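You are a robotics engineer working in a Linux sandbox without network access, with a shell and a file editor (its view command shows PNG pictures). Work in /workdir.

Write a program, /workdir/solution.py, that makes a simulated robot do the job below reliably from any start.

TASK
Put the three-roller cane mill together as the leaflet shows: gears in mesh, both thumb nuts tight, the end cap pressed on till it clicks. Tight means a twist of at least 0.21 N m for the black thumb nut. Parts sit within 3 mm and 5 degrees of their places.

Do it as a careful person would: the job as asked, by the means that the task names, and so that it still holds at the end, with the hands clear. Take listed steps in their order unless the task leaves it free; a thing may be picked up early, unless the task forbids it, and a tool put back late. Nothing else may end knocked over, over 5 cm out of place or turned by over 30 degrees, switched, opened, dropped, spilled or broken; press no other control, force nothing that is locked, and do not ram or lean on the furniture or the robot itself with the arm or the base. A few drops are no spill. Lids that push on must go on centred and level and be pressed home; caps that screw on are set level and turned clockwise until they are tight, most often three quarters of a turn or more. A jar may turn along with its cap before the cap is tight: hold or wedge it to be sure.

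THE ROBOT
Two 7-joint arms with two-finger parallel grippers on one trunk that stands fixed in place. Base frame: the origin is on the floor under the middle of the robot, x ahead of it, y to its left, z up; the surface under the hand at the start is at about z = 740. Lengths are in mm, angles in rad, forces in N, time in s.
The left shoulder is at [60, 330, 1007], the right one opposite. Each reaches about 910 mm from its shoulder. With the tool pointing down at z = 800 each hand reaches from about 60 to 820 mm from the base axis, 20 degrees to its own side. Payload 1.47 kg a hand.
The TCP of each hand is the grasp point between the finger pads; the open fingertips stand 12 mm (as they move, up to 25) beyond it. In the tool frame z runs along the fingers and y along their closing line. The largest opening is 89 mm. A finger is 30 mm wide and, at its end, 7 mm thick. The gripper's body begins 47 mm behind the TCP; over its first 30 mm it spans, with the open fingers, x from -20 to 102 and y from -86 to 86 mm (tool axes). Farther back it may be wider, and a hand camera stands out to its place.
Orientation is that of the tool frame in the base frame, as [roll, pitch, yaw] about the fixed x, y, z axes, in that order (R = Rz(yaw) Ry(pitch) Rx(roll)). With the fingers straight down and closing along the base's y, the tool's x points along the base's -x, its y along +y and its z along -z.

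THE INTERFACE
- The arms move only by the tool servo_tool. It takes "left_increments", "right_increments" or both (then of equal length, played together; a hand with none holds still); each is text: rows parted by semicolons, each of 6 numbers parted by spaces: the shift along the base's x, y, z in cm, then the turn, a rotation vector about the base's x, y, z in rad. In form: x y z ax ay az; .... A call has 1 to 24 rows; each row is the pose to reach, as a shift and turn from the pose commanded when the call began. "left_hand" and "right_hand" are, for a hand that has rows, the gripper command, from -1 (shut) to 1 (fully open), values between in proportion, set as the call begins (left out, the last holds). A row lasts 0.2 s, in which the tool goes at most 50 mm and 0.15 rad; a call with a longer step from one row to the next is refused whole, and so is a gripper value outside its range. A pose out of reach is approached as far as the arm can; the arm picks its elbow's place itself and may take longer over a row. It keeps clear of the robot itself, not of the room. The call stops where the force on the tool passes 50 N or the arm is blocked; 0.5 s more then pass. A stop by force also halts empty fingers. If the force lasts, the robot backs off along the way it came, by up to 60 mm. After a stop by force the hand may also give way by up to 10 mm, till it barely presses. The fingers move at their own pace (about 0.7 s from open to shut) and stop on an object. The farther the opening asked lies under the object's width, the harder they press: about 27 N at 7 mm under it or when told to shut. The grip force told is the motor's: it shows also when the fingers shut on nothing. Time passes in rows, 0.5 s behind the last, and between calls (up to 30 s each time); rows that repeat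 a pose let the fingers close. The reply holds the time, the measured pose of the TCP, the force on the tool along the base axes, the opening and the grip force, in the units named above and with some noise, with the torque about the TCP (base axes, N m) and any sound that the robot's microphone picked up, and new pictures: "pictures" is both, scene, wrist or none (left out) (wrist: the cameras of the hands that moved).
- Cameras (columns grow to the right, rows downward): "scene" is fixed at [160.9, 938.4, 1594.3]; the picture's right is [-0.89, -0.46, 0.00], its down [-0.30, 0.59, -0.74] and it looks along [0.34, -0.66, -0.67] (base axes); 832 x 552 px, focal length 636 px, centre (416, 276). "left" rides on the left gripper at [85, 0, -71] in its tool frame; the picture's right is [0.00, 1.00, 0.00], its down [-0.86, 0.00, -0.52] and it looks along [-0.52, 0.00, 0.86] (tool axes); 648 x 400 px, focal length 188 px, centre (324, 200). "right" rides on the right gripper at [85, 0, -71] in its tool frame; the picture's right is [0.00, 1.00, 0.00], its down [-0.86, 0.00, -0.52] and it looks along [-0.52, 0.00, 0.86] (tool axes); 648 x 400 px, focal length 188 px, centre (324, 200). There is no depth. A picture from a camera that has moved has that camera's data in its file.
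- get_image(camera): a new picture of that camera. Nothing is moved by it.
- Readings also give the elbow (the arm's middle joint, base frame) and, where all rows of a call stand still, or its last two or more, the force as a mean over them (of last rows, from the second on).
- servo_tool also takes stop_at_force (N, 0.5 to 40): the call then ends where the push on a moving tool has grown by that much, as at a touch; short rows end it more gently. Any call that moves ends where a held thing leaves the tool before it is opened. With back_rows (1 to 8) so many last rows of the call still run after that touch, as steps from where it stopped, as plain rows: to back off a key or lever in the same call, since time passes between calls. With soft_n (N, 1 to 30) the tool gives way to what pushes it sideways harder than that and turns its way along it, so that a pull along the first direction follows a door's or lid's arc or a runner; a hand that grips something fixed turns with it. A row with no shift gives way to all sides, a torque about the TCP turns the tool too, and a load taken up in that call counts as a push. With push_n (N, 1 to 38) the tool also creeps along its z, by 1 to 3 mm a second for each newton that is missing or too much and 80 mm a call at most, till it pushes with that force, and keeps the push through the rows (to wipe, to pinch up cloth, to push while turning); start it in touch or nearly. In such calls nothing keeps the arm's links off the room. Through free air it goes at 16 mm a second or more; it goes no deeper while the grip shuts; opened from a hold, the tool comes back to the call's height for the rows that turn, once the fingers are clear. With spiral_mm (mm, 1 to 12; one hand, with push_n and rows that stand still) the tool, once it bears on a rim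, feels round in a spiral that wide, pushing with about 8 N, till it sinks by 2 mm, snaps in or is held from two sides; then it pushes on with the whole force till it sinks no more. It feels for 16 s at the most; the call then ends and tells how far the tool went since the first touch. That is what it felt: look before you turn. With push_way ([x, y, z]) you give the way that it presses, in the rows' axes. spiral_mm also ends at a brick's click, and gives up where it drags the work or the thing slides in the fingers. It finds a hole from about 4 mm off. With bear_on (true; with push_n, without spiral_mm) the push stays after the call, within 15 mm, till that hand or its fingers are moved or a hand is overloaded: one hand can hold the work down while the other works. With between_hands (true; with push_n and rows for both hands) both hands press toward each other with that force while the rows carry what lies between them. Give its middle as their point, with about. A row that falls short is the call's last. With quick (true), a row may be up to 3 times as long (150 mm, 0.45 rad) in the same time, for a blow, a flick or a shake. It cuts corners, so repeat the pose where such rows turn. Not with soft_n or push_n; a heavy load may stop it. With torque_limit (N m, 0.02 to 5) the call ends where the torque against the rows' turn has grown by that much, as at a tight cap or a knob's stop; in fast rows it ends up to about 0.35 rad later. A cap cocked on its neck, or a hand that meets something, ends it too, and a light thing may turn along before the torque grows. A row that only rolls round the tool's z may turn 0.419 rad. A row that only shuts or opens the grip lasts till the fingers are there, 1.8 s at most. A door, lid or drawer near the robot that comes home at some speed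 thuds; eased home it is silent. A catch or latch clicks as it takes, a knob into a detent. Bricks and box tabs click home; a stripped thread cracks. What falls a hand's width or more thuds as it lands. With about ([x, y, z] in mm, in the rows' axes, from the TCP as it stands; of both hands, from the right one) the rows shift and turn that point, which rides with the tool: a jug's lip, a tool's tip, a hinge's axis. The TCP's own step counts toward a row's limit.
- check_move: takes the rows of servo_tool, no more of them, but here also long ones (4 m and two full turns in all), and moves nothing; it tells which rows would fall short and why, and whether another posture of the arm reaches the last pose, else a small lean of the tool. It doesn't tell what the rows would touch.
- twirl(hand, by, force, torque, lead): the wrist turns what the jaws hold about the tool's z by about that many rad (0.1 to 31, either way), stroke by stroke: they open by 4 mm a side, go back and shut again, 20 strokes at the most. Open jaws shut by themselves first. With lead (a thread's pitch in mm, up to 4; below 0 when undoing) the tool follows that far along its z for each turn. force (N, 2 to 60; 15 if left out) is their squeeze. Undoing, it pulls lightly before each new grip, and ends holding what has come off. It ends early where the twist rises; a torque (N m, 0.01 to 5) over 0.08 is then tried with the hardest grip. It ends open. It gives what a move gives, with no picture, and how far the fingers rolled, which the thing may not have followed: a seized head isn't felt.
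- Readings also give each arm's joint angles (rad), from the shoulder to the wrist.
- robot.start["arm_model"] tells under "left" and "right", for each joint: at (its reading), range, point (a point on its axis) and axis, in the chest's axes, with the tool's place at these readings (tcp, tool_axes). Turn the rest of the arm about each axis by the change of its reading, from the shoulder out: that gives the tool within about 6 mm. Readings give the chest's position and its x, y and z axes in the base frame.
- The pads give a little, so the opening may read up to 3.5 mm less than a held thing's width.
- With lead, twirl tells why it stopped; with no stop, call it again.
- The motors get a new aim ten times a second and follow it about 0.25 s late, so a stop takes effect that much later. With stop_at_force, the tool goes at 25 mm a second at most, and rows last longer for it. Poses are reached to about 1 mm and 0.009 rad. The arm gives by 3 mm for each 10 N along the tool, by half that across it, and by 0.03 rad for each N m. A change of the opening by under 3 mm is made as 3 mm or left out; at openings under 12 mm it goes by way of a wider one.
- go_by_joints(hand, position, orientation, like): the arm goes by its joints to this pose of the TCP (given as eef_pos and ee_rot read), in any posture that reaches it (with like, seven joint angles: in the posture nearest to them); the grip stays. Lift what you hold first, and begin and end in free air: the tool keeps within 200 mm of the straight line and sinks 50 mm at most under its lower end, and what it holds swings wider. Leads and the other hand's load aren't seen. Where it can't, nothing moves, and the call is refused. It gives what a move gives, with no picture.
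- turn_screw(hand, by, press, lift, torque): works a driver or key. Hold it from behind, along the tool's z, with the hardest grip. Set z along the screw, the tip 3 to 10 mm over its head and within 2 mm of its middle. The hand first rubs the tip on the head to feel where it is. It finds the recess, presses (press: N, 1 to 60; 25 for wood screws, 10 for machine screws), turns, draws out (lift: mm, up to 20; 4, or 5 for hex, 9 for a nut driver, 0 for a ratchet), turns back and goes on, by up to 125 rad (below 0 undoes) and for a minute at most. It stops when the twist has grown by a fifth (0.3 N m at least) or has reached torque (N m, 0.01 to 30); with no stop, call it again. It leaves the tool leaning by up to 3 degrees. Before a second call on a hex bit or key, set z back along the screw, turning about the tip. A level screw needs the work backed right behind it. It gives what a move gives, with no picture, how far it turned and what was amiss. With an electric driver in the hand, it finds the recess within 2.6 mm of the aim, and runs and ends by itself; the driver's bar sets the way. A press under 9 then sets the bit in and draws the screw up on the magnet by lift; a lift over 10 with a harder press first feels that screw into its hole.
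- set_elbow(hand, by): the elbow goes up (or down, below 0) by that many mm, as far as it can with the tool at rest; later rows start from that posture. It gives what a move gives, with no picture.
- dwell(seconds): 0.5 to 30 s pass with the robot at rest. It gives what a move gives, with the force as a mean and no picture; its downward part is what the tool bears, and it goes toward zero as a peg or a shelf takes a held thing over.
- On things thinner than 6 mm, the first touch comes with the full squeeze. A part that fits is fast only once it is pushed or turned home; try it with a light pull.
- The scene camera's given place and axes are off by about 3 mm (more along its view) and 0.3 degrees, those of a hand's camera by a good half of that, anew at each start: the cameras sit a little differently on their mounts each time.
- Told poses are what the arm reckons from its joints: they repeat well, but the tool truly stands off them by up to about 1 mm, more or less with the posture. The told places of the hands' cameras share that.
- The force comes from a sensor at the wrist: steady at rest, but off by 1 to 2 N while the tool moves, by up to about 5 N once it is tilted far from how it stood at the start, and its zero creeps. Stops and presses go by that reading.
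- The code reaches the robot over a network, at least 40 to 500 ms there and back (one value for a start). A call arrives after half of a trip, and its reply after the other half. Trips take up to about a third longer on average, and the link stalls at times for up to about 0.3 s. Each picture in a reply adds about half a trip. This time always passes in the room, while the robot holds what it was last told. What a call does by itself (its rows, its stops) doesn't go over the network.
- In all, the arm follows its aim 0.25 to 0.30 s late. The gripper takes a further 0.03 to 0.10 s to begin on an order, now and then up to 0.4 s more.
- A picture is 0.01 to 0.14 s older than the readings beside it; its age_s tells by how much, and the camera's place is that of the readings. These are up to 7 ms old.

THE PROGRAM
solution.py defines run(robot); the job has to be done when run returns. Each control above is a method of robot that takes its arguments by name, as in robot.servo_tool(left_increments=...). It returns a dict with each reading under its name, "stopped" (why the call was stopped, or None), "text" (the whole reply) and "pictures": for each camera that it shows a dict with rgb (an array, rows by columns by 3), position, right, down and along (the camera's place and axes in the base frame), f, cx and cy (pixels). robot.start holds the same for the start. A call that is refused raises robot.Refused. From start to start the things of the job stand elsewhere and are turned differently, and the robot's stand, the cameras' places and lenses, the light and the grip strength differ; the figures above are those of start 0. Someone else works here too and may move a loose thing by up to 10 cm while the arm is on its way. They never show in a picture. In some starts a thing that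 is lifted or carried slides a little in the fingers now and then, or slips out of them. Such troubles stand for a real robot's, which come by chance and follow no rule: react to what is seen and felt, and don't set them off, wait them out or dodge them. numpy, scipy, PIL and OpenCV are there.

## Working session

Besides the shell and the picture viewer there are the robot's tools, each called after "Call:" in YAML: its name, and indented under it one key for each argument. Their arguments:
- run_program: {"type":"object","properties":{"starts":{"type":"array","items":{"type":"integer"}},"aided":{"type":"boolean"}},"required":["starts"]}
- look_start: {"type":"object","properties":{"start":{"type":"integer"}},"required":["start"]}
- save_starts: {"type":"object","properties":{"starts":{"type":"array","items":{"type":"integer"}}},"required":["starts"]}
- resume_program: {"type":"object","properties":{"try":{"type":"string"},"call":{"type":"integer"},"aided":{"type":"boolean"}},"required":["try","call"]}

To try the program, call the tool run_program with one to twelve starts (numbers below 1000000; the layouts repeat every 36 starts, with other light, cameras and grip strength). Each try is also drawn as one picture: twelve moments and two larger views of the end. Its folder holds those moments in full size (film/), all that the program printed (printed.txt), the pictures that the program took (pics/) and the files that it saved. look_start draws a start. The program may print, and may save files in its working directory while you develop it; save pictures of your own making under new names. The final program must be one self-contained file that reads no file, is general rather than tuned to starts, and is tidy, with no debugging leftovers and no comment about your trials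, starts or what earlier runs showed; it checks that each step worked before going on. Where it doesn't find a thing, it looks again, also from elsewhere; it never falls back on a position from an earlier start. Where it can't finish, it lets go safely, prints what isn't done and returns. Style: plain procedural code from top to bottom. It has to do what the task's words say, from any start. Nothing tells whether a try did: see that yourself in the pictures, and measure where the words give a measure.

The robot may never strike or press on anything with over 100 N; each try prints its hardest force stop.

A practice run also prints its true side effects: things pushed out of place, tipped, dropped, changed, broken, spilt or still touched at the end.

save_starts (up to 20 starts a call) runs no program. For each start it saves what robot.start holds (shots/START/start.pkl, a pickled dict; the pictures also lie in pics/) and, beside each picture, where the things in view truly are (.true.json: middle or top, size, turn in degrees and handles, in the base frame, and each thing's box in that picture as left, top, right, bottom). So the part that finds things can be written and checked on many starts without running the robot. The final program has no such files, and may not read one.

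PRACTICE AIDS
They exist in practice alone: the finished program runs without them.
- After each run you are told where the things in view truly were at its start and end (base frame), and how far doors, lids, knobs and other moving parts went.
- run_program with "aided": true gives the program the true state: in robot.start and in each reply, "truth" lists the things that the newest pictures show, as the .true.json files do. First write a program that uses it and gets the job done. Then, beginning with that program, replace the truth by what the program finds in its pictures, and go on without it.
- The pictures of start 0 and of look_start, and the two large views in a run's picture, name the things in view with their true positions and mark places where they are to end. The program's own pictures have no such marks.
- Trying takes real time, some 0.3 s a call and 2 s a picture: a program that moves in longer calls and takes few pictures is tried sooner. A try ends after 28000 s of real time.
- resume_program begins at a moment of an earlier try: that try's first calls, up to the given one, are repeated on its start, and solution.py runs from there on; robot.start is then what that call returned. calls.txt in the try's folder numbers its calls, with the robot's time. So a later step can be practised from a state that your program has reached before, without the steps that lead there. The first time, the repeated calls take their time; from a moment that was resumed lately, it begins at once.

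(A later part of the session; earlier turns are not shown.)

View /workdir/v/sc1.png

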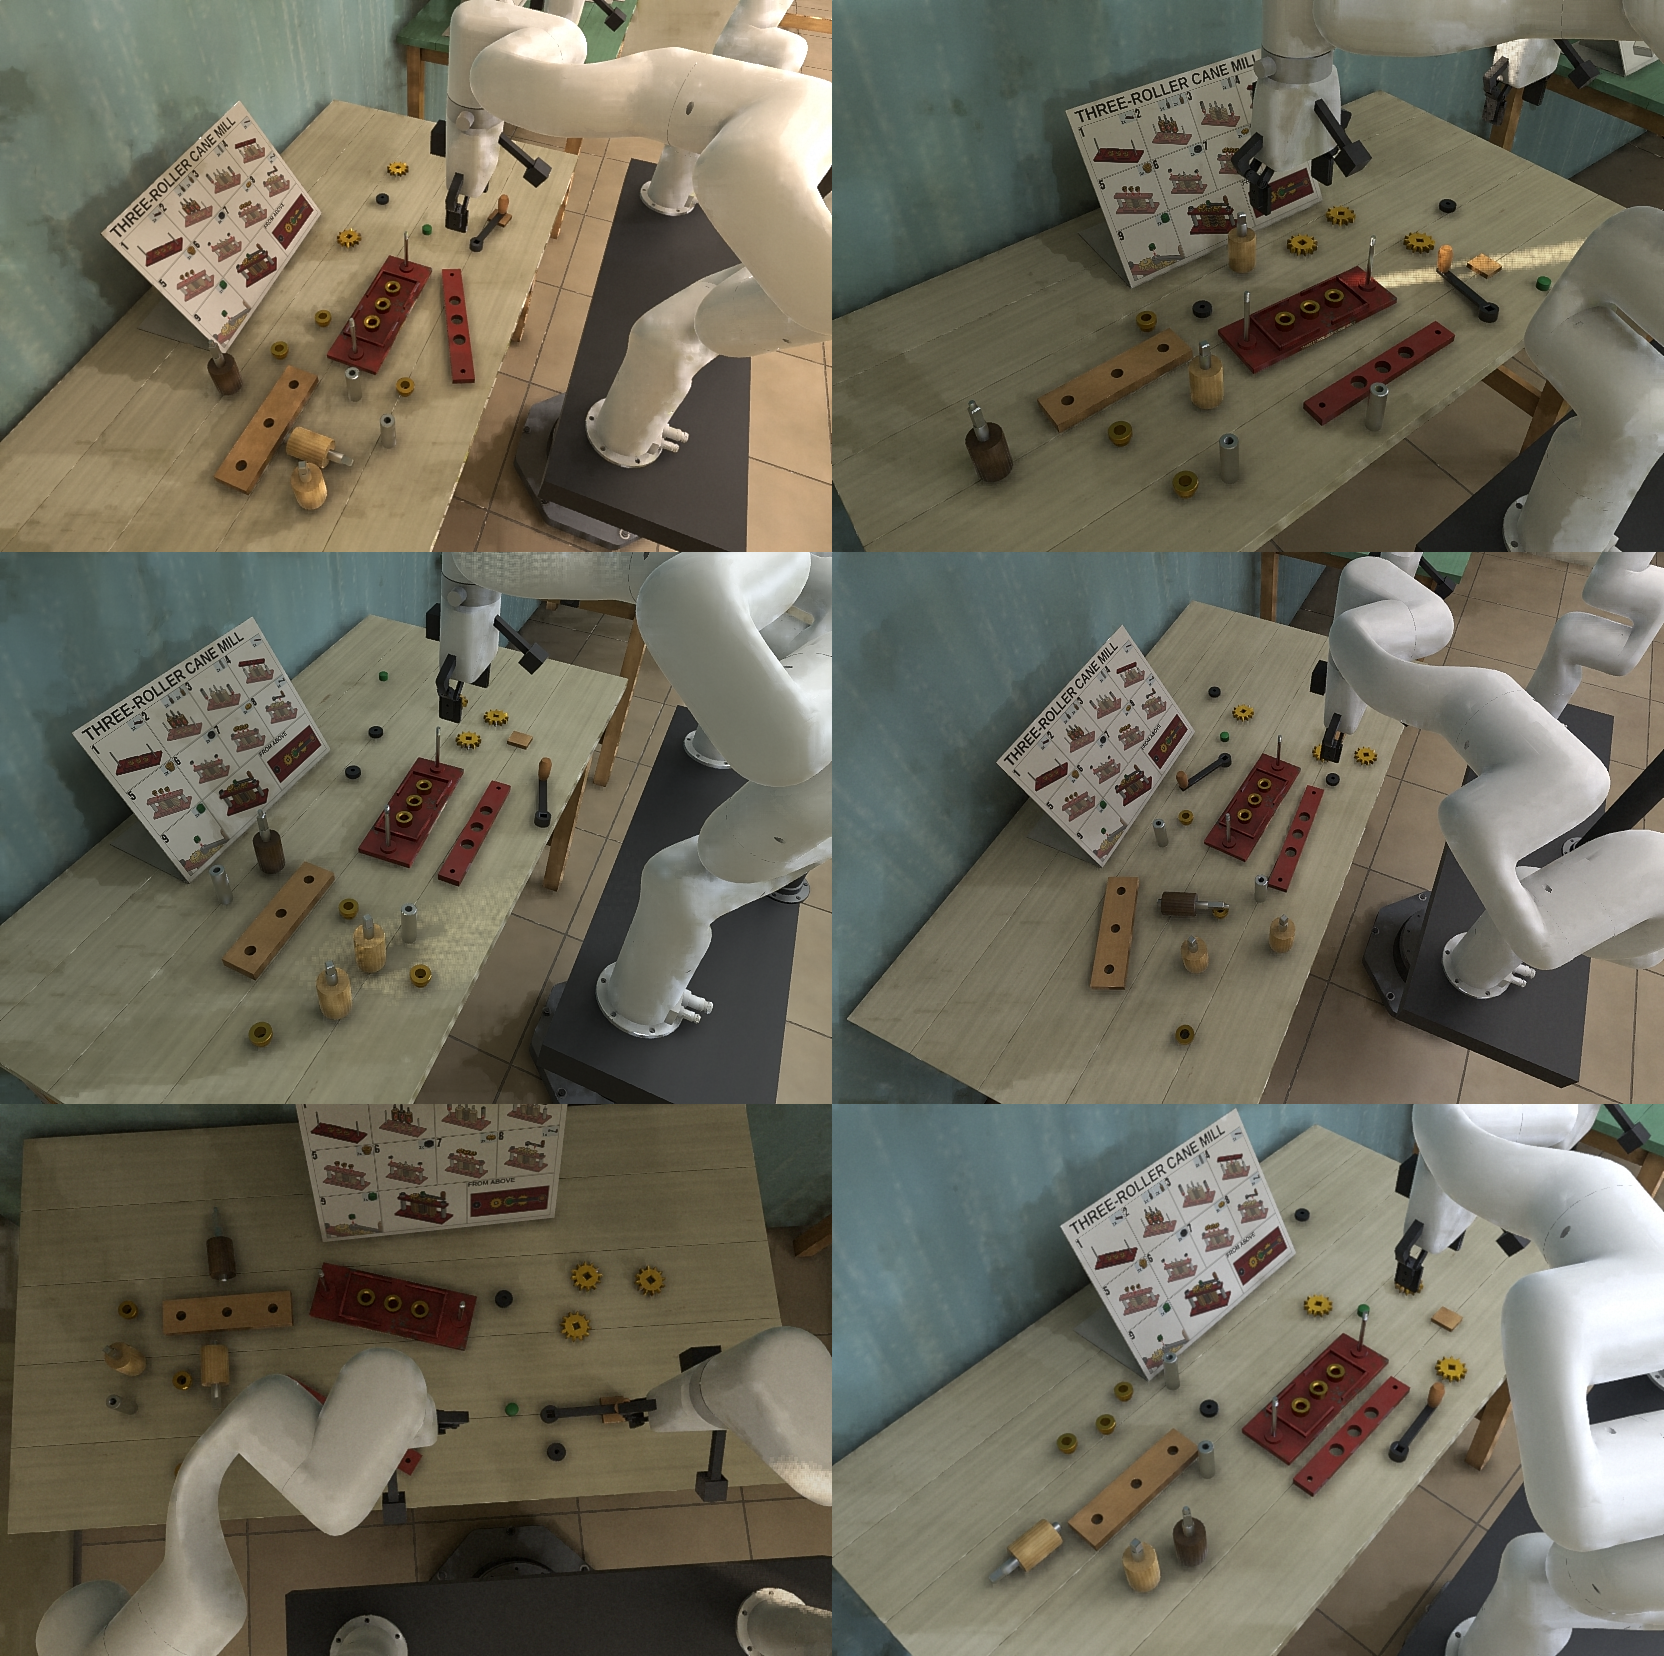

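```bash
cd /workdir; cat > lib0.py <<'E'
import numpy as np, pickle
from scipy.spatial.transform import Rotation as Rot
def pose(r,h):
    return np.array(r[h+'_eef_pos'],float), Rot.from_euler('xyz',r[h+'_ee_rot']).as_matrix()
def down(yaw,tilt=0.0):
    return Rot.from_euler('z',yaw).as_matrix()@Rot.from_euler('y',tilt).as_matrix()@np.diag([-1.,1,-1])
S={}
def go(robot,h,p,R,grip=None,pic='none',step=40,**kw):
    p0,R0=pose(S['r'],h)
    d=np.array(p,float)-p0; w=Rot.from_matrix(R@R0.T).as_rotvec()
    n=int(max(1,np.ceil(np.linalg.norm(d)/step),np.ceil(np.linalg.norm(w)/0.13)))
    assert n<=23
    rows=[np.r_[d*k/n/10,w*k/n] for k in list(range(1,n+1))+[n]]
    a={h+'_increments':';'.join(' '.join('%.4f'%x for x in r) for r in rows)}
    if grip is not None: a[h+'_hand']=grip
    S['r']=robot.servo_tool(pictures=pic,**a,**kw)
    p1,R1=pose(S['r'],h)
    print(h,'go',np.round(p,1),'err',np.round(p1-p,2),np.round(Rot.from_matrix(R1@R.T).as_rotvec(),4),S['r']['stopped'],S['r']['clock'],S['r'][h+'_joint angles'])
    return S['r']
E
cat lib0.py > solution.py; cat >> solution.py <<'E'
def run(robot):
    S['r']=robot.start
    def view(h,c,ztcp,yaw=0,back=20,tilt=0):
        R=down(yaw,tilt)
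        p=np.array([c[0],c[1],0.])+R[:,0]*np.array([1,1,0])*(-back)
        q=pose(S['r'],h)[0]
        go(robot,h,[q[0],q[1],960],pose(S['r'],h)[1])
        go(robot,h,[p[0],p[1],960],R)
        go(robot,h,[p[0],p[1],ztcp],R)
        r=robot.get_image(camera=h)
    r=go(robot,'left',[450,230,1000],down(0),pic='wrist')
    print(r['text']); print(r.keys())
    # leaflet
    go(robot,'left',[700,230,1000],down(0,-0.5))
    r=robot.get_image(camera='left'); print(r.keys(), r['text'])
    go(robot,'left',[780,280,950],down(0,-0.5)); robot.get_image(camera='left')
    go(robot,'left',[780,100,950],down(0,-0.5)); robot.get_image(camera='left')
    go(robot,'left',[600,200,1000],down(0))
    view('left',(607,176),790,0,30)
    view('left',(607,176),880,0,30)
    view('left',(535,401),780,0,20)
    view('left',(438,569),880,0,0)
    view('left',(519,474),900,0,0)
    view('left',(671,663),835,0,20)
    view('left',(399,360),780,0.28,30)
    view('left',(422,105),800,0,30)
    view('left',(462,-23),775,0,30)
    view('left',(400,400),1000,0,30)
    view('right',(573,-127),775,0,30)
    view('right',(572,-30),775,0,30)
E
```

```text
(no output)
```

Call:
run_program:
  starts: [0]
  aided: true

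```text
start 0: the program ran to its end; ended at 91 s after 56 calls; force stops 0; side effects: none; picture: runs/003_start0/film.png
truly, at the start (base frame, mm): red mill bed middle [607.0, 176.0, 798.0], turned -87.0 degrees; pale short roller middle [438.0, 569.0, 799.0], turned -66.0 degrees; brass bush middle [535.0, 401.0, 751.0], turned 171.0 degrees; yellow gear middle [462.0, -23.0, 746.0], turned 160.0 degrees; dark long roller middle [519.0, 474.0, 810.0], turned 20.0 degrees; brass bush middle [591.0, 579.0, 751.0], turned -174.0 degrees; yellow gear middle [721.0, -83.0, 746.0], turned 147.0 degrees; pale short roller middle [761.0, 265.0, 799.0], turned 178.0 degrees; brass bush middle [732.0, 488.0, 751.0], turned 123.0 degrees; yellow gear middle [726.0, -235.0, 746.0], turned -122.0 degrees; aluminium pillar middle [518.0, 196.0, 777.0], turned -143.0 degrees; aluminium pillar middle [671.0, 663.0, 777.0], turned -87.0 degrees; red bridge plate middle [399.0, 360.0, 747.0], turned 106.0 degrees; mill crank middle [422.0, 105.0, 767.0], turned 85.0 degrees; black thumb nut middle [484.0, 140.0, 747.0], turned -32.0 degrees; black thumb nut middle [573.0, -127.0, 747.0], turned 101.0 degrees
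truly, at the end (base frame, mm): red mill bed middle [607.0, 176.0, 798.0], turned -87.0 degrees; pale short roller middle [438.0, 569.0, 799.0], turned -66.0 degrees; brass bush middle [535.0, 401.0, 751.0], turned 171.0 degrees; yellow gear middle [462.0, -23.0, 746.0], turned 160.0 degrees; dark long roller middle [519.0, 474.0, 810.0], turned 20.0 degrees; brass bush middle [591.0, 579.0, 751.0], turned -174.0 degrees; yellow gear middle [721.0, -83.0, 746.0], turned 147.0 degrees; pale short roller middle [761.0, 265.0, 799.0], turned 178.0 degrees; brass bush middle [732.0, 488.0, 751.0], turned 123.0 degrees; yellow gear middle [726.0, -235.0, 746.0], turned -122.0 degrees; aluminium pillar middle [518.0, 196.0, 777.0], turned -143.0 degrees; aluminium pillar middle [671.0, 663.0, 777.0], turned -87.0 degrees; red bridge plate middle [399.0, 360.0, 747.0], turned 106.0 degrees; mill crank middle [422.0, 105.0, 767.0], turned 85.0 degrees; black thumb nut middle [484.0, 140.0, 747.0], turned -32.0 degrees; black thumb nut middle [573.0, -127.0, 747.0], turned 101.0 degrees
7.8 [-1.059, 1.426, 1.963, 1.112, -1.613, 1.99, -3.067]
left go [636.9 605.8 960. ] err [ 0.3 -0.3 -0.2] [-0.0008 -0.      0.007 ] None 49.7 [-1.065, 1.396, 1.925, 1.103, -1.569, 1.967, -3.06]
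left go [427.8 368.3 960. ] err [-0.43 -0.09 -0.2 ] [ 0.0021 -0.0015 -0.0044] None 52.4 [-1.463, 1.557, 2.143, 2.265, -1.171, 1.991, -1.974]
left go [427.8 368.3 780. ] err [ 0.07  0.11 -0.1 ] [-0.0043  0.0019  0.0046] None 54.6 [-1.639, 1.709, 1.662, 2.478, -1.58, 1.733, -2.025]
left go [427.9 368.4 960. ] err [-0.1 -0.6  1. ] [-0.0016 -0.0015 -0.002 ] None 57.2 [-1.494, 1.508, 2.126, 2.264, -1.141, 1.941, -1.988]
left go [452. 105. 960.] err [ 0.1  0.  -0.6] [ 0.0036 -0.005  -0.0006] None 59.9 [-0.77, 1.265, 1.936, 2.018, -1.138, 1.751, -1.798]
left go [452. 105. 800.] err [-0.2  0.7 -0.2] [-0.0004 -0.      0.0006] None 61.8 [-0.806, 1.429, 1.618, 2.189, -1.428, 1.525, -1.759]
left go [451.8 105.7 960. ] err [ 0.1 -0.3 -0.1] [-0.0012 -0.     -0.    ] None 64.5 [-0.771, 1.269, 1.939, 2.014, -1.134, 1.752, -1.801]
left go [492. -23. 960.] err [ 0.1 -0.1  0.5] [-0.0004  0.002  -0.0016] None 66.4 [-0.302, 1.182, 1.738, 1.583, -1.173, 1.723, -1.799]
left go [492. -23. 775.] err [-0.1  0.4 -0.3] [ 0.0006  0.003  -0.0004] None 68.5 [-0.34, 1.41, 1.485, 1.768, -1.426, 1.457, -1.731]
left go [491.9 -22.6 960. ] err [-0.4 -0.4  0.5] [-0.0022 -0.001  -0.0012] None 71.2 [-0.305, 1.183, 1.742, 1.587, -1.173, 1.721, -1.796]
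left go [430. 400. 960.] err [ 0.4  0.6 -0.4] [-0.0016  0.002  -0.0004] None 74.6 [-1.534, 1.548, 2.131, 2.239, -1.178, 1.984, -2.346]
left go [ 430.  400. 1000.] err [ 0.  -0.7  0.1] [ 0.0036 -0.005  -0.0016] None 76.1 [-1.504, 1.471, 2.203, 2.162, -1.105, 2.018, -2.346]
right go [ 360.4 -151.7  960. ] err [-0.6 -0.1 -0.6] [0. 0. 0.] None 78.8 [1.079, -0.459, -0.489, 2.45, -0.234, 1.112, -2.403]
right go [ 603. -127.  960.] err [ 0.8 -0.4  0.5] [0.0006 0.002  0.0016] None 81.3 [0.899, 0.463, -0.684, 1.555, 0.304, 1.234, -2.978]
right go [ 603. -127.  775.] err [-0.3  0.3 -0.3] [0.0006 0.     0.0016] None 83.4 [0.702, 0.656, -0.394, 1.759, 0.335, 0.794, -2.998]
right go [ 602.7 -126.7  960. ] err [-0.1 -0.1  0.8] [ 0.    -0.002 -0.   ] None 86.1 [0.654, 0.396, -0.363, 1.567, 0.148, 1.204, -2.88]
right go [602. -30. 960.] err [ 0.4  0.3 -0.5] [-0.0016  0.     -0.0016] None 88.0 [0.74, 0.553, -0.33, 1.333, 0.176, 1.285, -2.733]
right go [602. -30. 775.] err [-0.2  0.1  0. ] [-0.0016  0.     -0.0016] None 90.1 [0.745, 0.759, -0.302, 1.552, 0.269, 0.873, -2.793]
```

```bash
cd /workdir; ls runs/003_start0 runs/003_start0/pics; head -50 runs/003_start0/printed.txt | cut -c1-260; head -8 runs/003_start0/calls.txt | cut -c1-200
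```

```text
runs/003_start0:
calls.txt
film
film.png
pics
printed.txt
solution.py

runs/003_start0/pics:
000_left.json
000_left.png
000_right.json
000_right.png
000_scene.json
000_scene.png
001_left.json
001_left.png
003_left.json
003_left.png
006_left.json
006_left.png
008_left.json
008_left.png
015_left.json
015_left.png
020_left.json
020_left.png
025_left.json
025_left.png
030_left.json
030_left.png
035_left.json
035_left.png
040_left.json
040_left.png
045_left.json
045_left.png
050_left.json
050_left.png
055_left.json
055_left.png
060_left.json
060_left.png
065_right.json
065_right.png
070_right.json
070_right.png
left go [ 450  230 1000] err [-0.2  0.6  0.5] [0.0006 0.     0.0006] None 1.7 [0.623, -0.262, -0.339, 2.199, -0.093, 1.19, -2.812]
clock: 1.7
left_eef_pos: [449.8, 230.6, 1000.5]
left_ee_rot: [3.141, 0.0, -3.141]
left_force: [0.0, 0.2, -0.1]
left_torque: [-0.02, 0.01, 0.0]
left_opening: 88.8
left_gripper_force: 0.1
left_joint angles: [0.623, -0.262, -0.339, 2.199, -0.093, 1.19, -2.812]
left_elbow: [47.9, 360.0, 1303.0]
right_eef_pos: [360.5, -151.9, 1134.5]
right_ee_rot: [3.141, 0.0, -3.14]
right_force: [-0.1, 0.3, -0.3]
right_torque: [-0.05, -0.02, 0.0]
right_opening: 88.8
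right_gripper_force: 0.1
right_joint angles: [1.126, -0.463, -0.428, 1.953, -0.187, 1.613, -2.412]
right_elbow: [41.9, -419.0, 1290.9]
left joints allow a turn about the tool's z of: [0.349, -5.934]
chest position: [0.2, -0.0, 1007.2]
chest axes: [[1.0, 0.0, 0.0], [0.0, 1.0, 0.0], [0.0, 0.0, 1.0]]
dict_keys(['stopped', 'text', 'clock', 'left_eef_pos', 'left_ee_rot', 'left_force', 'left_torque', 'left_opening', 'left_gripper_force', 'left_joint angles', 'left_elbow', 'right_eef_pos', 'right_ee_rot', 'right_force', 'right_torque', 'right_opening', 'right_
left go [ 700  230 1000] err [-0.6 -0.1 -0.5] [-0.0014  0.001  -0.0044] None 4.4 [0.508, 0.276, -0.367, 1.812, 0.03, 0.578, -2.99]
dict_keys(['stopped', 'text', 'taken', 'truth', 'pictures']) taken
left go [780 280 950] err [1.  0.  0.1] [-0.0005 -0.001   0.0053] None 6.8 [0.145, 0.562, -0.086, 1.513, 0.005, 0.569, -3.058]
left go [780 100 950] err [-0.4 -0.6  0. ] [ 0.0004 -0.001  -0.0034] None 9.5 [0.387, 0.709, -0.065, 1.264, -0.185, 0.705, -2.684]
left go [ 600  200 1000] err [-0.4  0.1  0.1] [-0.0004 -0.004  -0.0016] None 12.4 [0.213, 0.267, 0.028, 1.609, -0.009, 1.262, -2.901]
left go [599.6 200.1 960. ] err [0.6 0.1 0.3] [0.002 0.006 0.   ] None 13.9 [0.267, 0.293, -0.035, 1.686, 0.009, 1.164, -2.913]
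left go [637. 176. 960.] err [-0.2  0.  -0.4] [ 0.0016  0.003  -0.0016] None 15.4 [0.278, 0.443, -0.021, 1.471, 0.007, 1.23, -2.887]
left go [637. 176. 790.] err [-0.4 -0.2 -0.5] [-0.0006 -0.005   0.0004] None 17.6 [0.253, 0.634, 0.009, 1.684, -0.009, 0.819, -2.875]
left go [636.6 175.8 960. ] err [ 0.5 -0.2  0.6] [ 0.0012 -0.002  -0.001 ] None 20.2 [0.26, 0.436, 0.002, 1.482, -0.002, 1.218, -2.88]
left go [637. 176. 960.] err [-0.3  0.6  0.5] [-0.0036  0.002   0.0086] None 21.6 [0.257, 0.44, 0.002, 1.473, 0.003, 1.229, -2.876]
left go [637. 176. 880.] err [ 0.  -0.3 -0.9] [ 0.0016 -0.     -0.0006] None 23.3 [0.25, 0.508, 0.014, 1.609, -0.009, 1.025, -2.875]
left go [637.  175.7 960. ] err [0.1 0.4 0.4] [-0.0022 -0.002  -0.    ] None 25.6 [0.269, 0.44, -0.01, 1.475, 0.003, 1.225, -2.883]
left go [555. 401. 960.] err [-0.2 -0.6  0.3] [ 0.0016  0.005  -0.0066] None 28.0 [-1.272, 0.295, 1.239, 1.918, -0.307, 1.148, -3.063]
left go [555. 401. 780.] err [ 0.5 -0.3 -0.6] [0.0036 0.002  0.0036] None 30.2 [-0.981, 0.602, 0.88, 2.08, -0.679, 0.775, -2.812]
left go [555.5 400.7 960. ] err [-0.3  0.2  0.6] [-0.     0.    -0.002] None 32.8 [-1.349, 0.386, 1.36, 1.915, -0.414, 1.176, -2.978]
left go [438. 569. 960.] err [-0.3 -0.1  0.3] [-0.0016 -0.005   0.0016] None 35.2 [-2.019, 0.887, 1.822, 2.072, -0.859, 1.431, -3.049]
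left go [438. 569. 880.] err [ 0.4  0.4 -1.2] [-0.0006 -0.      0.0016] None 36.9 [-1.972, 0.929, 1.646, 2.178, -0.988, 1.274, -2.997]
left go [438.4 569.4 960. ] err [-0.1  0.   0.7] [0. 0. 0.] None 39.2 [-2.014, 0.881, 1.819, 2.065, -0.855, 1.435, -3.051]
left go [519. 474. 960.] err [0.3 0.  0.3] [-0.0006 -0.      0.0016] None 41.1 [-1.642, 0.787, 1.682, 1.95, -0.798, 1.382, -2.862]
left go [519. 474. 900.] err [-0.1  0.2 -0.1] [ 0.0004 -0.     -0.0056] None 42.6 [-1.611, 0.827, 1.571, 2.042, -0.885, 1.258, -2.829]
left go [518.9 474.2 960. ] err [-0.5 -0.3 -0.5] [-0.    -0.001 -0.   ] None 44.7 [-1.648, 0.782, 1.684, 1.957, -0.796, 1.375, -2.871]
left go [691. 663. 960.] err [-54.8 -58.9  -0.9] [-0.0056  0.001  -0.0006] None 46.7 [-1.061, 1.428, 1.97, 1.115, -1.609, 1.993, -3.067]
left go [691. 663. 835.] err [-54.1 -57.2 122. ] [0.0004 0.003  0.0036] None 47.8 [-1.059, 1.426, 1.963, 1.112, -1.613, 1.99, -3.067]
left go [636.9 605.8 960. ] err [ 0.3 -0.3 -0.2] [-0.0008 -0.      0.007 ] None 49.7 [-1.065, 1.396, 1.925, 1.103, -1.569, 1.967, -3.06]
left go [427.8 368.3 960. ] err [-0.43 -0.09 -0.2 ] [ 0.0021 -0.0015 -0.0044] None 52.4 [-1.463, 1.557, 2.143, 2.265, -1.171, 1.991, -1.974]
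left go [427.8 368.3 780. ] err [ 0.07  0.11 -0.1 ] [-0.0043  0.0019  0.0046] None 54.6 [-1.639, 1.709, 1.662, 2.478, -1.58, 1.733, -2.025]
left go [427.9 368.4 960. ] err [-0.1 -0.6  1. ] [-0.0016 -0.0015 -0.002 ] None 57.2 [-1.494, 1.508, 2.126, 2.264, -1.141, 1.941, -1.988]
left go [452. 105. 960.] err [ 0.1  0.  -0.6] [ 0.0036 -0.005  -0.0006] None 59.9 [-0.77, 1.265, 1.936, 2.018, -1.138, 1.751, -1.798]
1 1.7 s servo_tool
2 4.4 s servo_tool
3 4.7 s get_image
4 6.8 s servo_tool
5 7.2 s get_image
6 9.5 s servo_tool
7 9.8 s get_image
8 12.4 s servo_tool
```

```bash
cd /workdir; cat > mont.py <<'E'
import sys
from PIL import Image
# usage: mont.py out scale cols crop(l,t,r,b or -) files...
out,sc,cols,crop=sys.argv[1],float(sys.argv[2]),int(sys.argv[3]),sys.argv[4]
ims=[Image.open(f).convert('RGB') for f in sys.argv[5:]]
if crop!='-': ims=[i.crop(tuple(int(x) for x in crop.split(','))) for i in ims]
ims=[i.resize((int(i.width*sc),int(i.height*sc)),Image.LANCZOS) for i in ims]
w=max(i.width for i in ims);h=max(i.height for i in ims)
W=Image.new('RGB',(w*cols,h*((len(ims)+cols-1)//cols)))
for k,i in enumerate(ims): W.paste(i,((k%cols)*w,(k//cols)*h))
W.save(out)
E
P=runs/003_start0/pics
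python3 - <<'E'
from PIL import Image
P='/workdir/runs/003_start0/pics/'
W=Image.new('RGB',(1620,1000*1))
a=Image.open(P+'006_left.png').rotate(180).resize((1620,1000),Image.LANCZOS); a.save('/workdir/v/a.png')
a=Image.open(P+'008_left.png').rotate(180).resize((1620,1000),Image.LANCZOS); a.save('/workdir/v/b.png')
E
python3 mont.py v/c.png 1.4 2 60,40,590,360 $P/015_left.png $P/020_left.png $P/025_left.png $P/030_left.png $P/035_left.png $P/045_left.png
```

```text
(no output)
```

View /workdir/v/a.png

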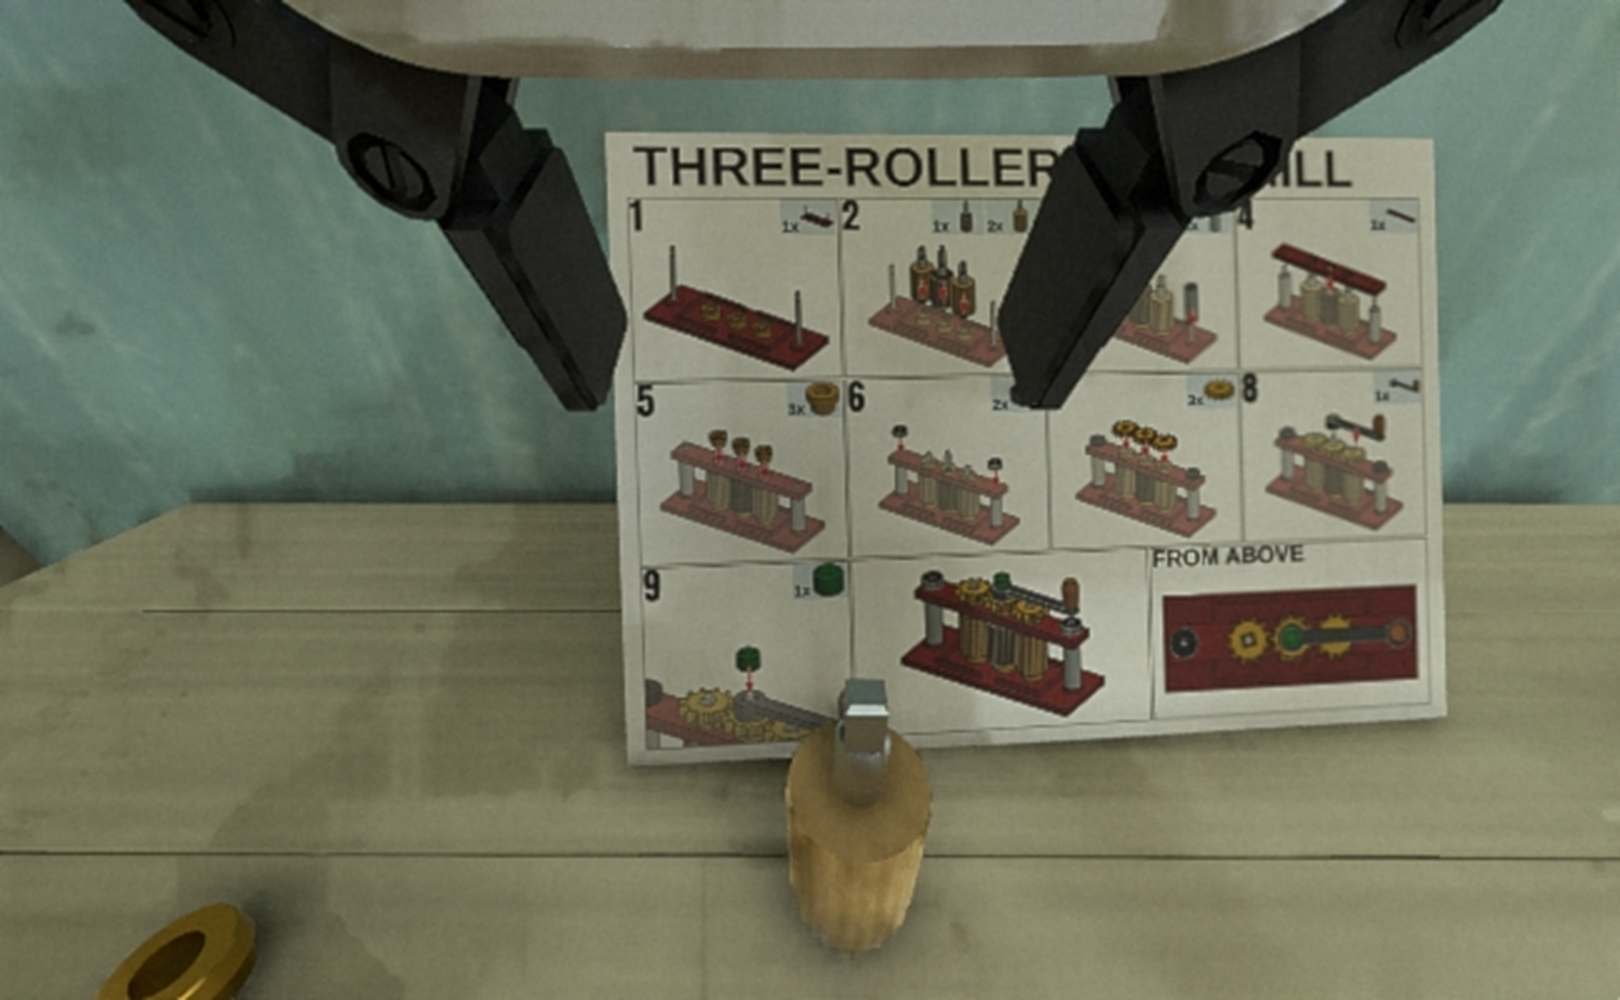

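View /workdir/v/c.png

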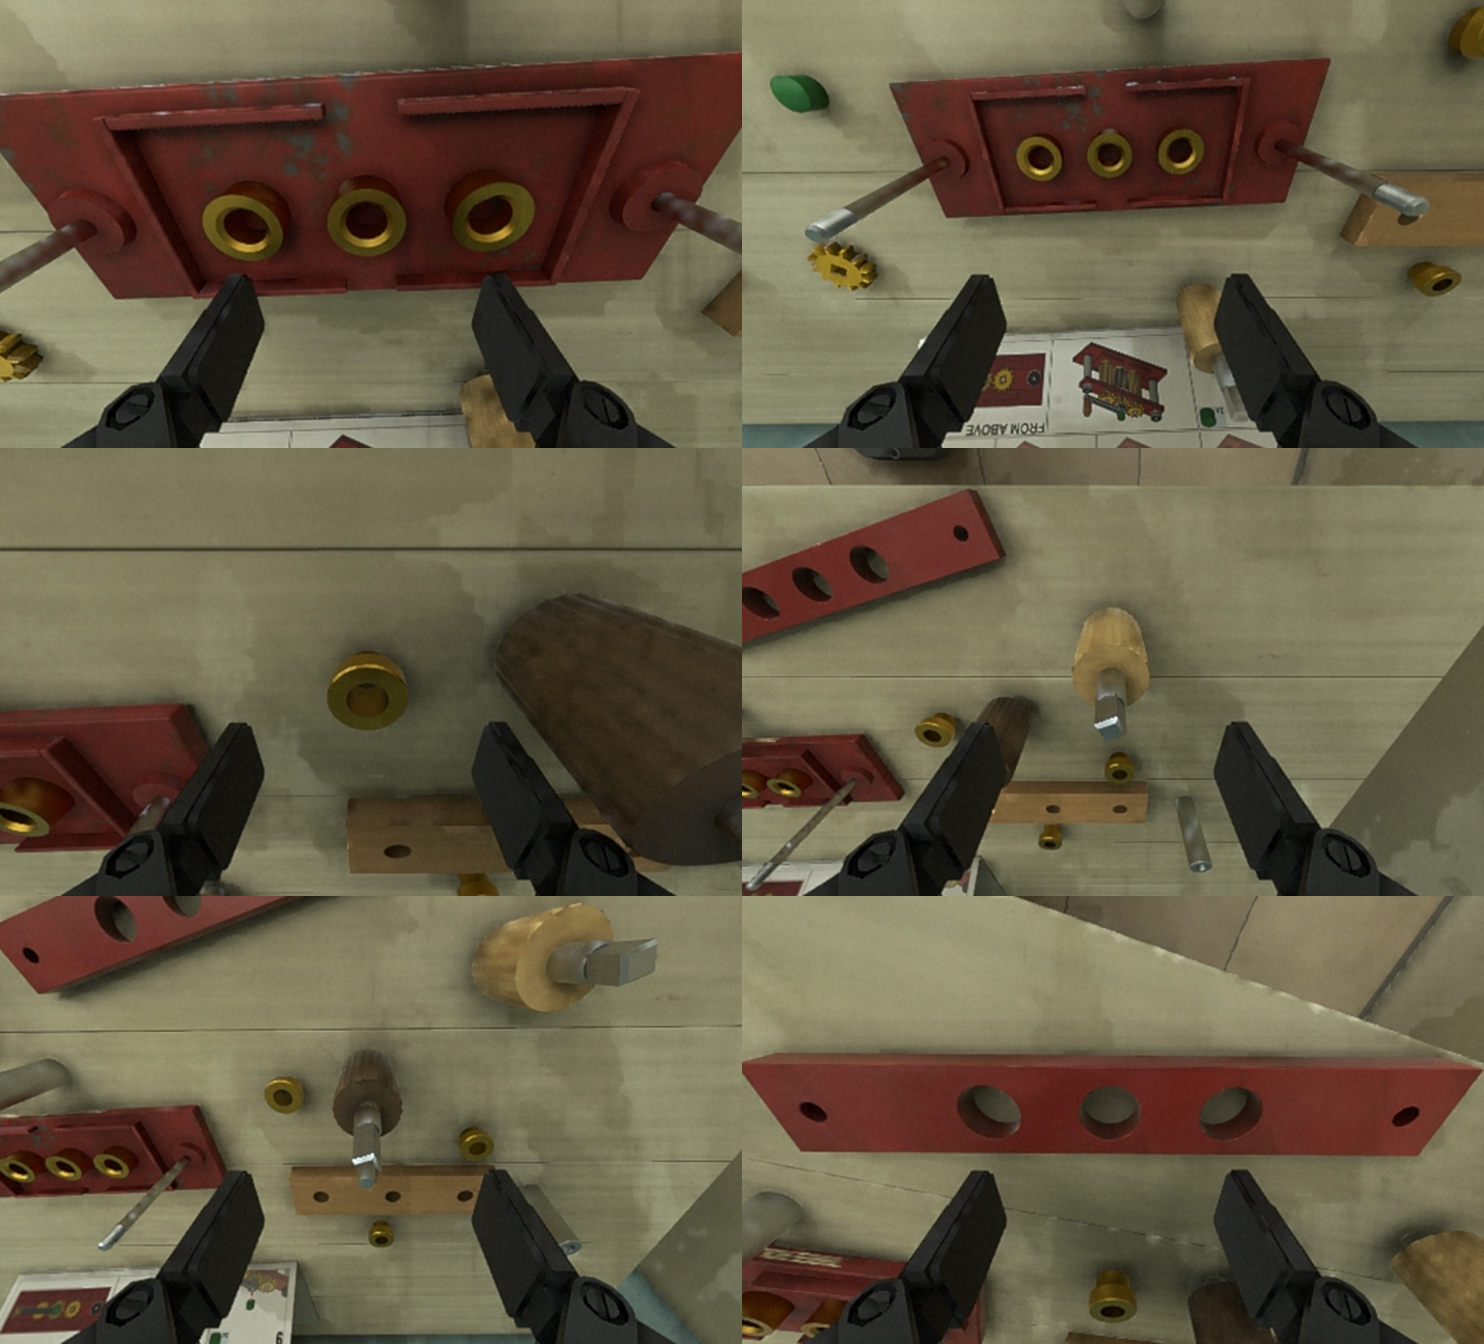

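```bash
cd /workdir; P=runs/003_start0/pics
python3 mont.py v/c.png 2.4 2 170,60,490,280 $P/050_left.png $P/055_left.png $P/065_right.png $P/070_right.png
python3 - <<'E'
from PIL import Image
P='/workdir/runs/003_start0/pics/'
a=Image.open(P+'008_left.png').rotate(180).crop((130,130,480,330)).resize((1400,800),Image.LANCZOS); a.save('/workdir/v/b.png')
E
```

```text
(no output)
```

View /workdir/v/c.png

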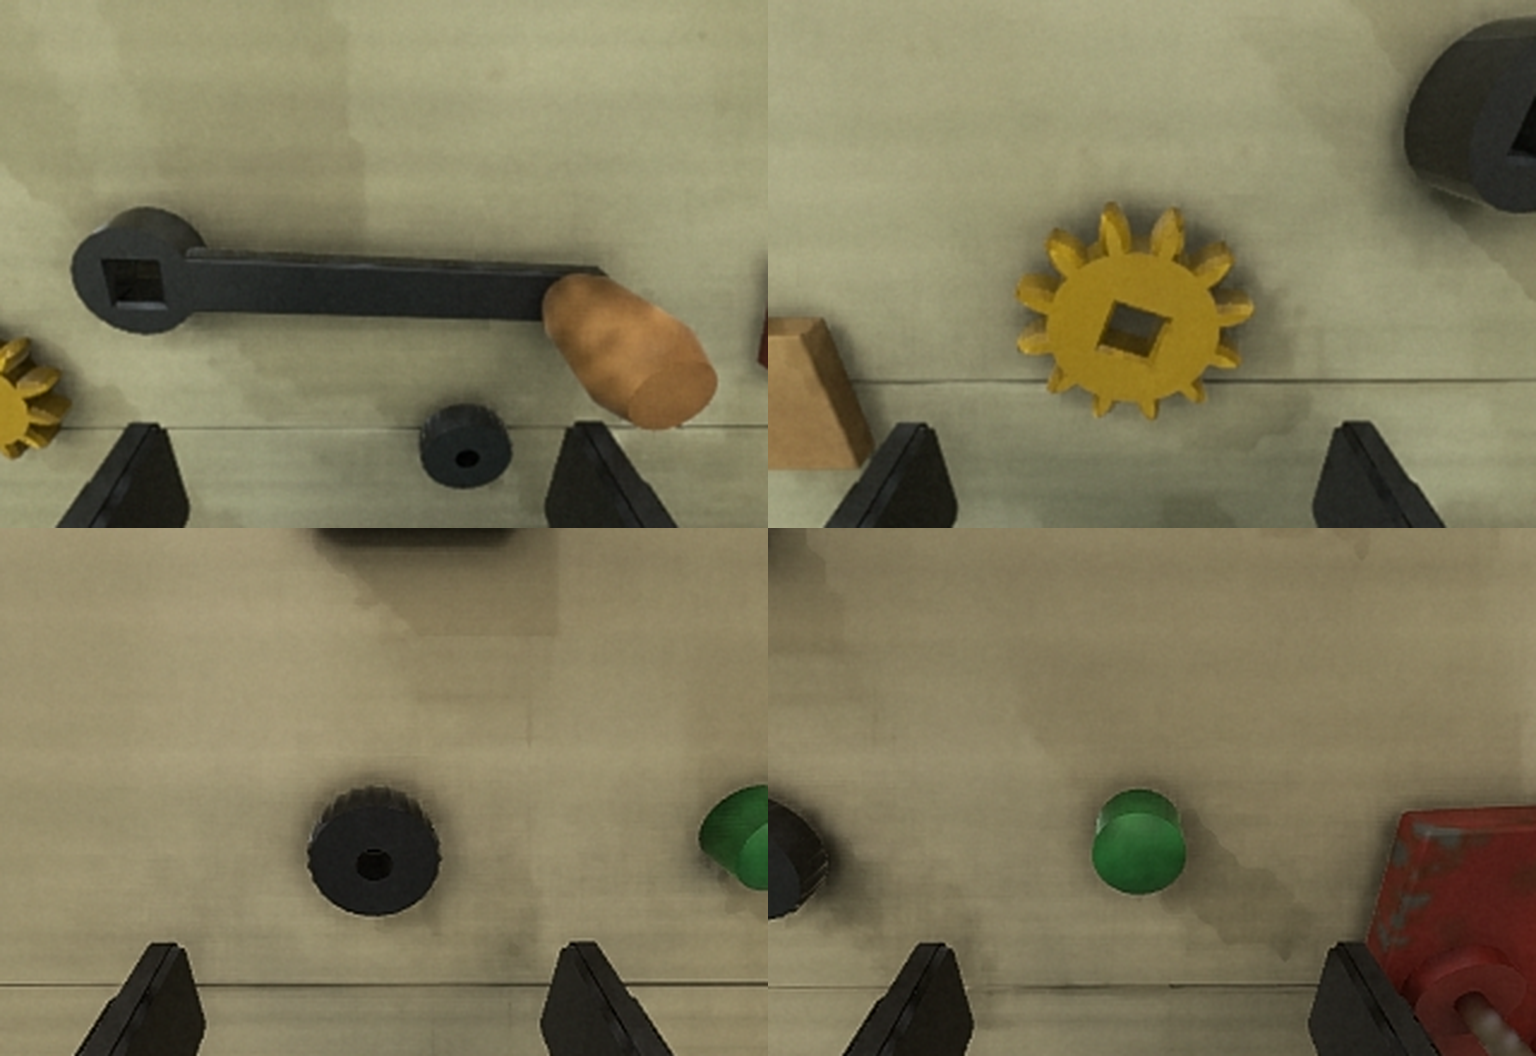

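View /workdir/v/b.png

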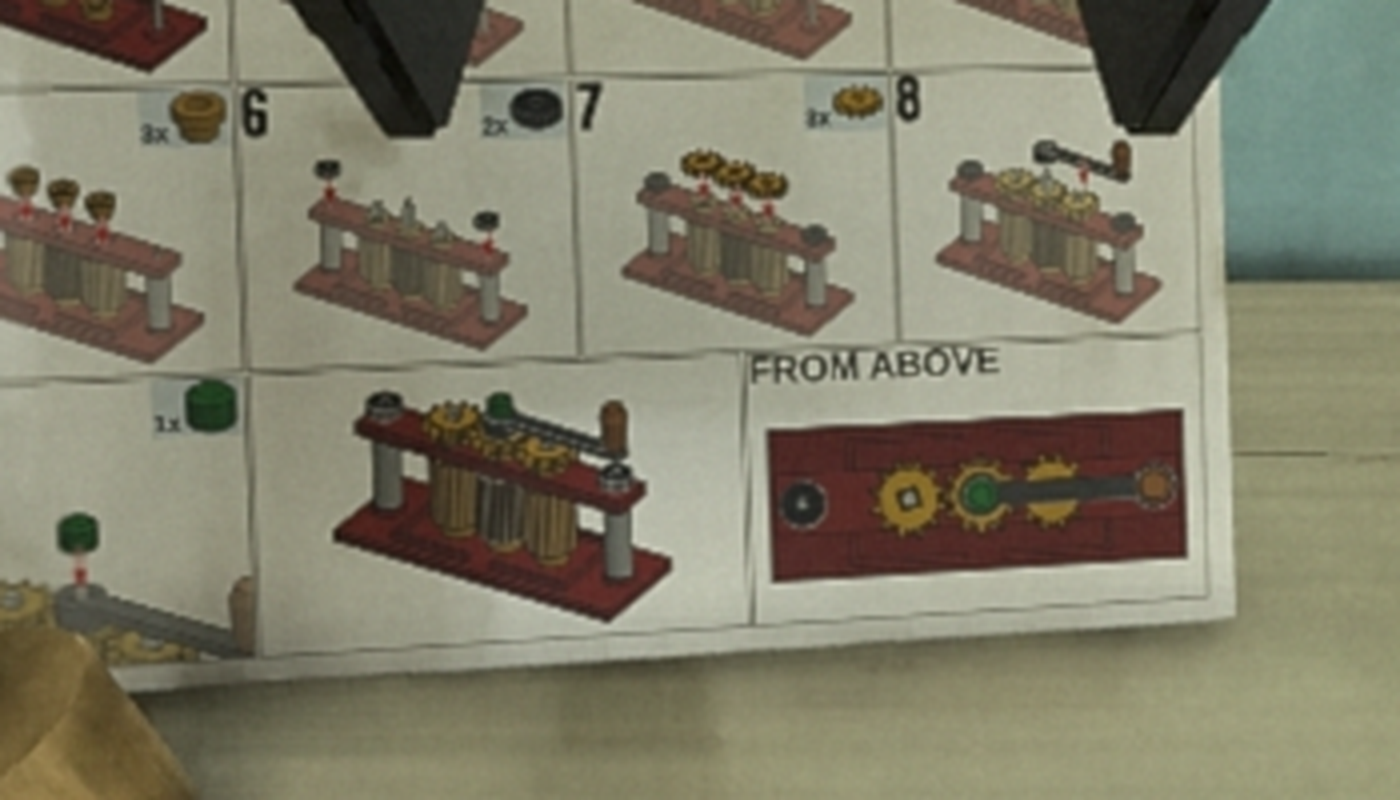

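```bash
cd /workdir; python3 - <<'E'
import json,collections,pickle
import numpy as np
far=[]
for s in range(36):
    T={}
    for c in ['scene','left','right']:
        for t in json.load(open(f'/workdir/shots/{s}/pics/000_{c}.true.json'))['things']:
            T[(t['name'],tuple(t['centre']))]=t
    d=pickle.load(open(f'shots/{s}/start.pkl','rb'))
    L=[]
    for k,t in T.items():
        c=np.array(t['centre'][:2]); dl=np.hypot(*(c-[60,330])); dr=np.hypot(*(c-[60,-330]))
        if min(dl,dr)>690: L.append((k[0].split()[-1]+('_L' if t['tilt']>45 else ''),int(c[0]),int(c[1]),int(min(dl,dr))))
        if 'bed' in k[0]: b=(int(dl),int(dr))
    P=d['pictures']
    print(s,b,L)
    if s<6: print('    ',d['chest position'],d['left_eef_pos'],d['right_eef_pos'],P['left']['f'],P['right']['f'],P['scene']['f'],P['left']['rgb'].shape, P['left']['position']-d['left_eef_pos'],P['left']['along'])
E
```

```text
0 (568, 745) [('gear', 721, -83, 705), ('roller', 761, 265, 704), ('bush', 732, 488, 690), ('pillar', 671, 663, 695)]
     [0.2, -0.0, 1007.2] [402.3, 228.9, 1085.2] [360.4, -151.7, 1134.5] 187.5 187.5 635.7 (400, 648, 3) [-84.3   0.5  71.4] [ 5.180e-01 -6.000e-04 -8.553e-01]
1 (622, 675) [('roller', 762, 422, 708)]
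     [0.1, 0.0, 1007.1] [371.0, 125.4, 1116.2] [354.2, -165.5, 1108.7] 187.5 187.5 572.1 (400, 648, 3) [-85.7  -0.6  71. ] [ 5.179e-01 -3.000e-04 -8.555e-01]
2 (553, 760) [('bush', 708, 654, 724), ('gear', 747, 9, 758), ('gear', 799, -216, 747), ('nut', 715, -91, 697)]
     [-0.1, 0.1, 1007.0] [403.3, 226.6, 1056.3] [365.6, -139.9, 1085.3] 187.5 187.5 708.5 (400, 648, 3) [-85.4  -0.9  71.6] [ 5.155e-01  7.000e-04 -8.569e-01]
3 (523, 640) [('roller', 748, 526, 715)]
     [0.1, 0.1, 1007.0] [371.4, 123.7, 1095.4] [426.2, -180.1, 1069.9] 187.5 187.5 578.6 (400, 648, 3) [-84.8  -0.9  71.3] [ 5.159e-01 -5.000e-04 -8.567e-01]
4 (550, 747) [('roller', 819, 504, 778), ('gear', 710, 65, 701), ('gear', 809, -157, 768), ('pillar', 850, 414, 794), ('nut', 725, -96, 704)]
     [0.2, 0.1, 1007.0] [334.2, 205.0, 1123.8] [446.7, -121.9, 1041.2] 187.5 187.5 576.0 (400, 648, 3) [-86.2   0.   71.2] [ 0.5171  0.0011 -0.8559]
5 (556, 688) [('bush', 731, 94, 711), ('roller', 857, 433, 803), ('gear', 809, -203, 759), ('bush', 783, 601, 772)]
     [0.0, -0.1, 1007.1] [435.5, 156.1, 1060.4] [369.1, -130.3, 1079.5] 187.5 187.5 710.4 (400, 648, 3) [-84.3   0.5  71.5] [ 5.176e-01  5.000e-04 -8.556e-01]
6 (486, 752) []
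7 (472, 784) [('roller', 574, 805, 699)]
8 (519, 658) [('nut', 719, -50, 716)]
9 (550, 715) [('gear', 723, -95, 703), ('crank', 724, 122, 695), ('nut', 819, -130, 784)]
10 (584, 824) [('bush', 661, 719, 715), ('roller_L', 769, 556, 744)]
11 (491, 638) [('bush', 757, 337, 697), ('bush', 748, 468, 701), ('nut', 818, -228, 764)]
12 (589, 730) [('roller', 691, 630, 698), ('gear', 749, 234, 695), ('roller', 849, 501, 807), ('roller', 803, 408, 747), ('crank', 743, -7, 755), ('nut', 812, 83, 791)]
13 (477, 729) []
14 (642, 866) [('roller_L', 786, 657, 796), ('nut', 758, 151, 720)]
15 (418, 744) [('roller', 721, 633, 727), ('nut', 714, -90, 696)]
16 (513, 700) []
17 (512, 781) [('bush', 776, 545, 747), ('gear', 751, 61, 741), ('gear', 745, 154, 707), ('gear', 703, -58, 698)]
18 (507, 676) [('roller', 766, 571, 746)]
19 (486, 752) [('gear', 756, -43, 752)]
20 (503, 722) [('roller_L', 729, 553, 705), ('bush', 731, 597, 722)]
21 (496, 752) []
22 (537, 749) [('roller', 792, 529, 758), ('pillar', 745, 616, 742), ('nut', 775, -257, 718)]
23 (485, 775) [('roller', 743, 544, 715), ('gear', 744, -86, 726), ('pillar', 775, 646, 781)]
24 (598, 679) [('roller', 805, 373, 746), ('roller', 758, 174, 715), ('roller', 744, 499, 704)]
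25 (482, 730) []
26 (551, 815) [('roller_L', 773, 669, 789), ('gear', 815, -116, 784)]
27 (555, 705) [('nut', 711, 64, 703)]
28 (381, 617) []
29 (582, 790) [('bush', 770, 228, 717), ('roller', 770, 446, 719), ('gear', 709, -77, 696), ('bush', 822, 572, 799), ('gear', 761, -196, 713), ('nut', 736, 90, 717)]
30 (510, 658) [('nut', 741, -192, 694)]
31 (536, 785) [('roller_L', 777, 729, 820), ('gear', 762, 145, 725), ('bush', 790, 320, 730), ('gear', 688, -41, 691)]
32 (473, 757) [('roller', 721, 570, 703)]
33 (522, 812) [('bush', 594, 772, 693)]
34 (551, 819) [('roller', 767, 573, 747), ('gear', 800, -133, 765)]
35 (543, 753) [('gear', 767, -29, 768), ('roller', 760, 167, 718), ('gear', 757, -179, 713)]
```

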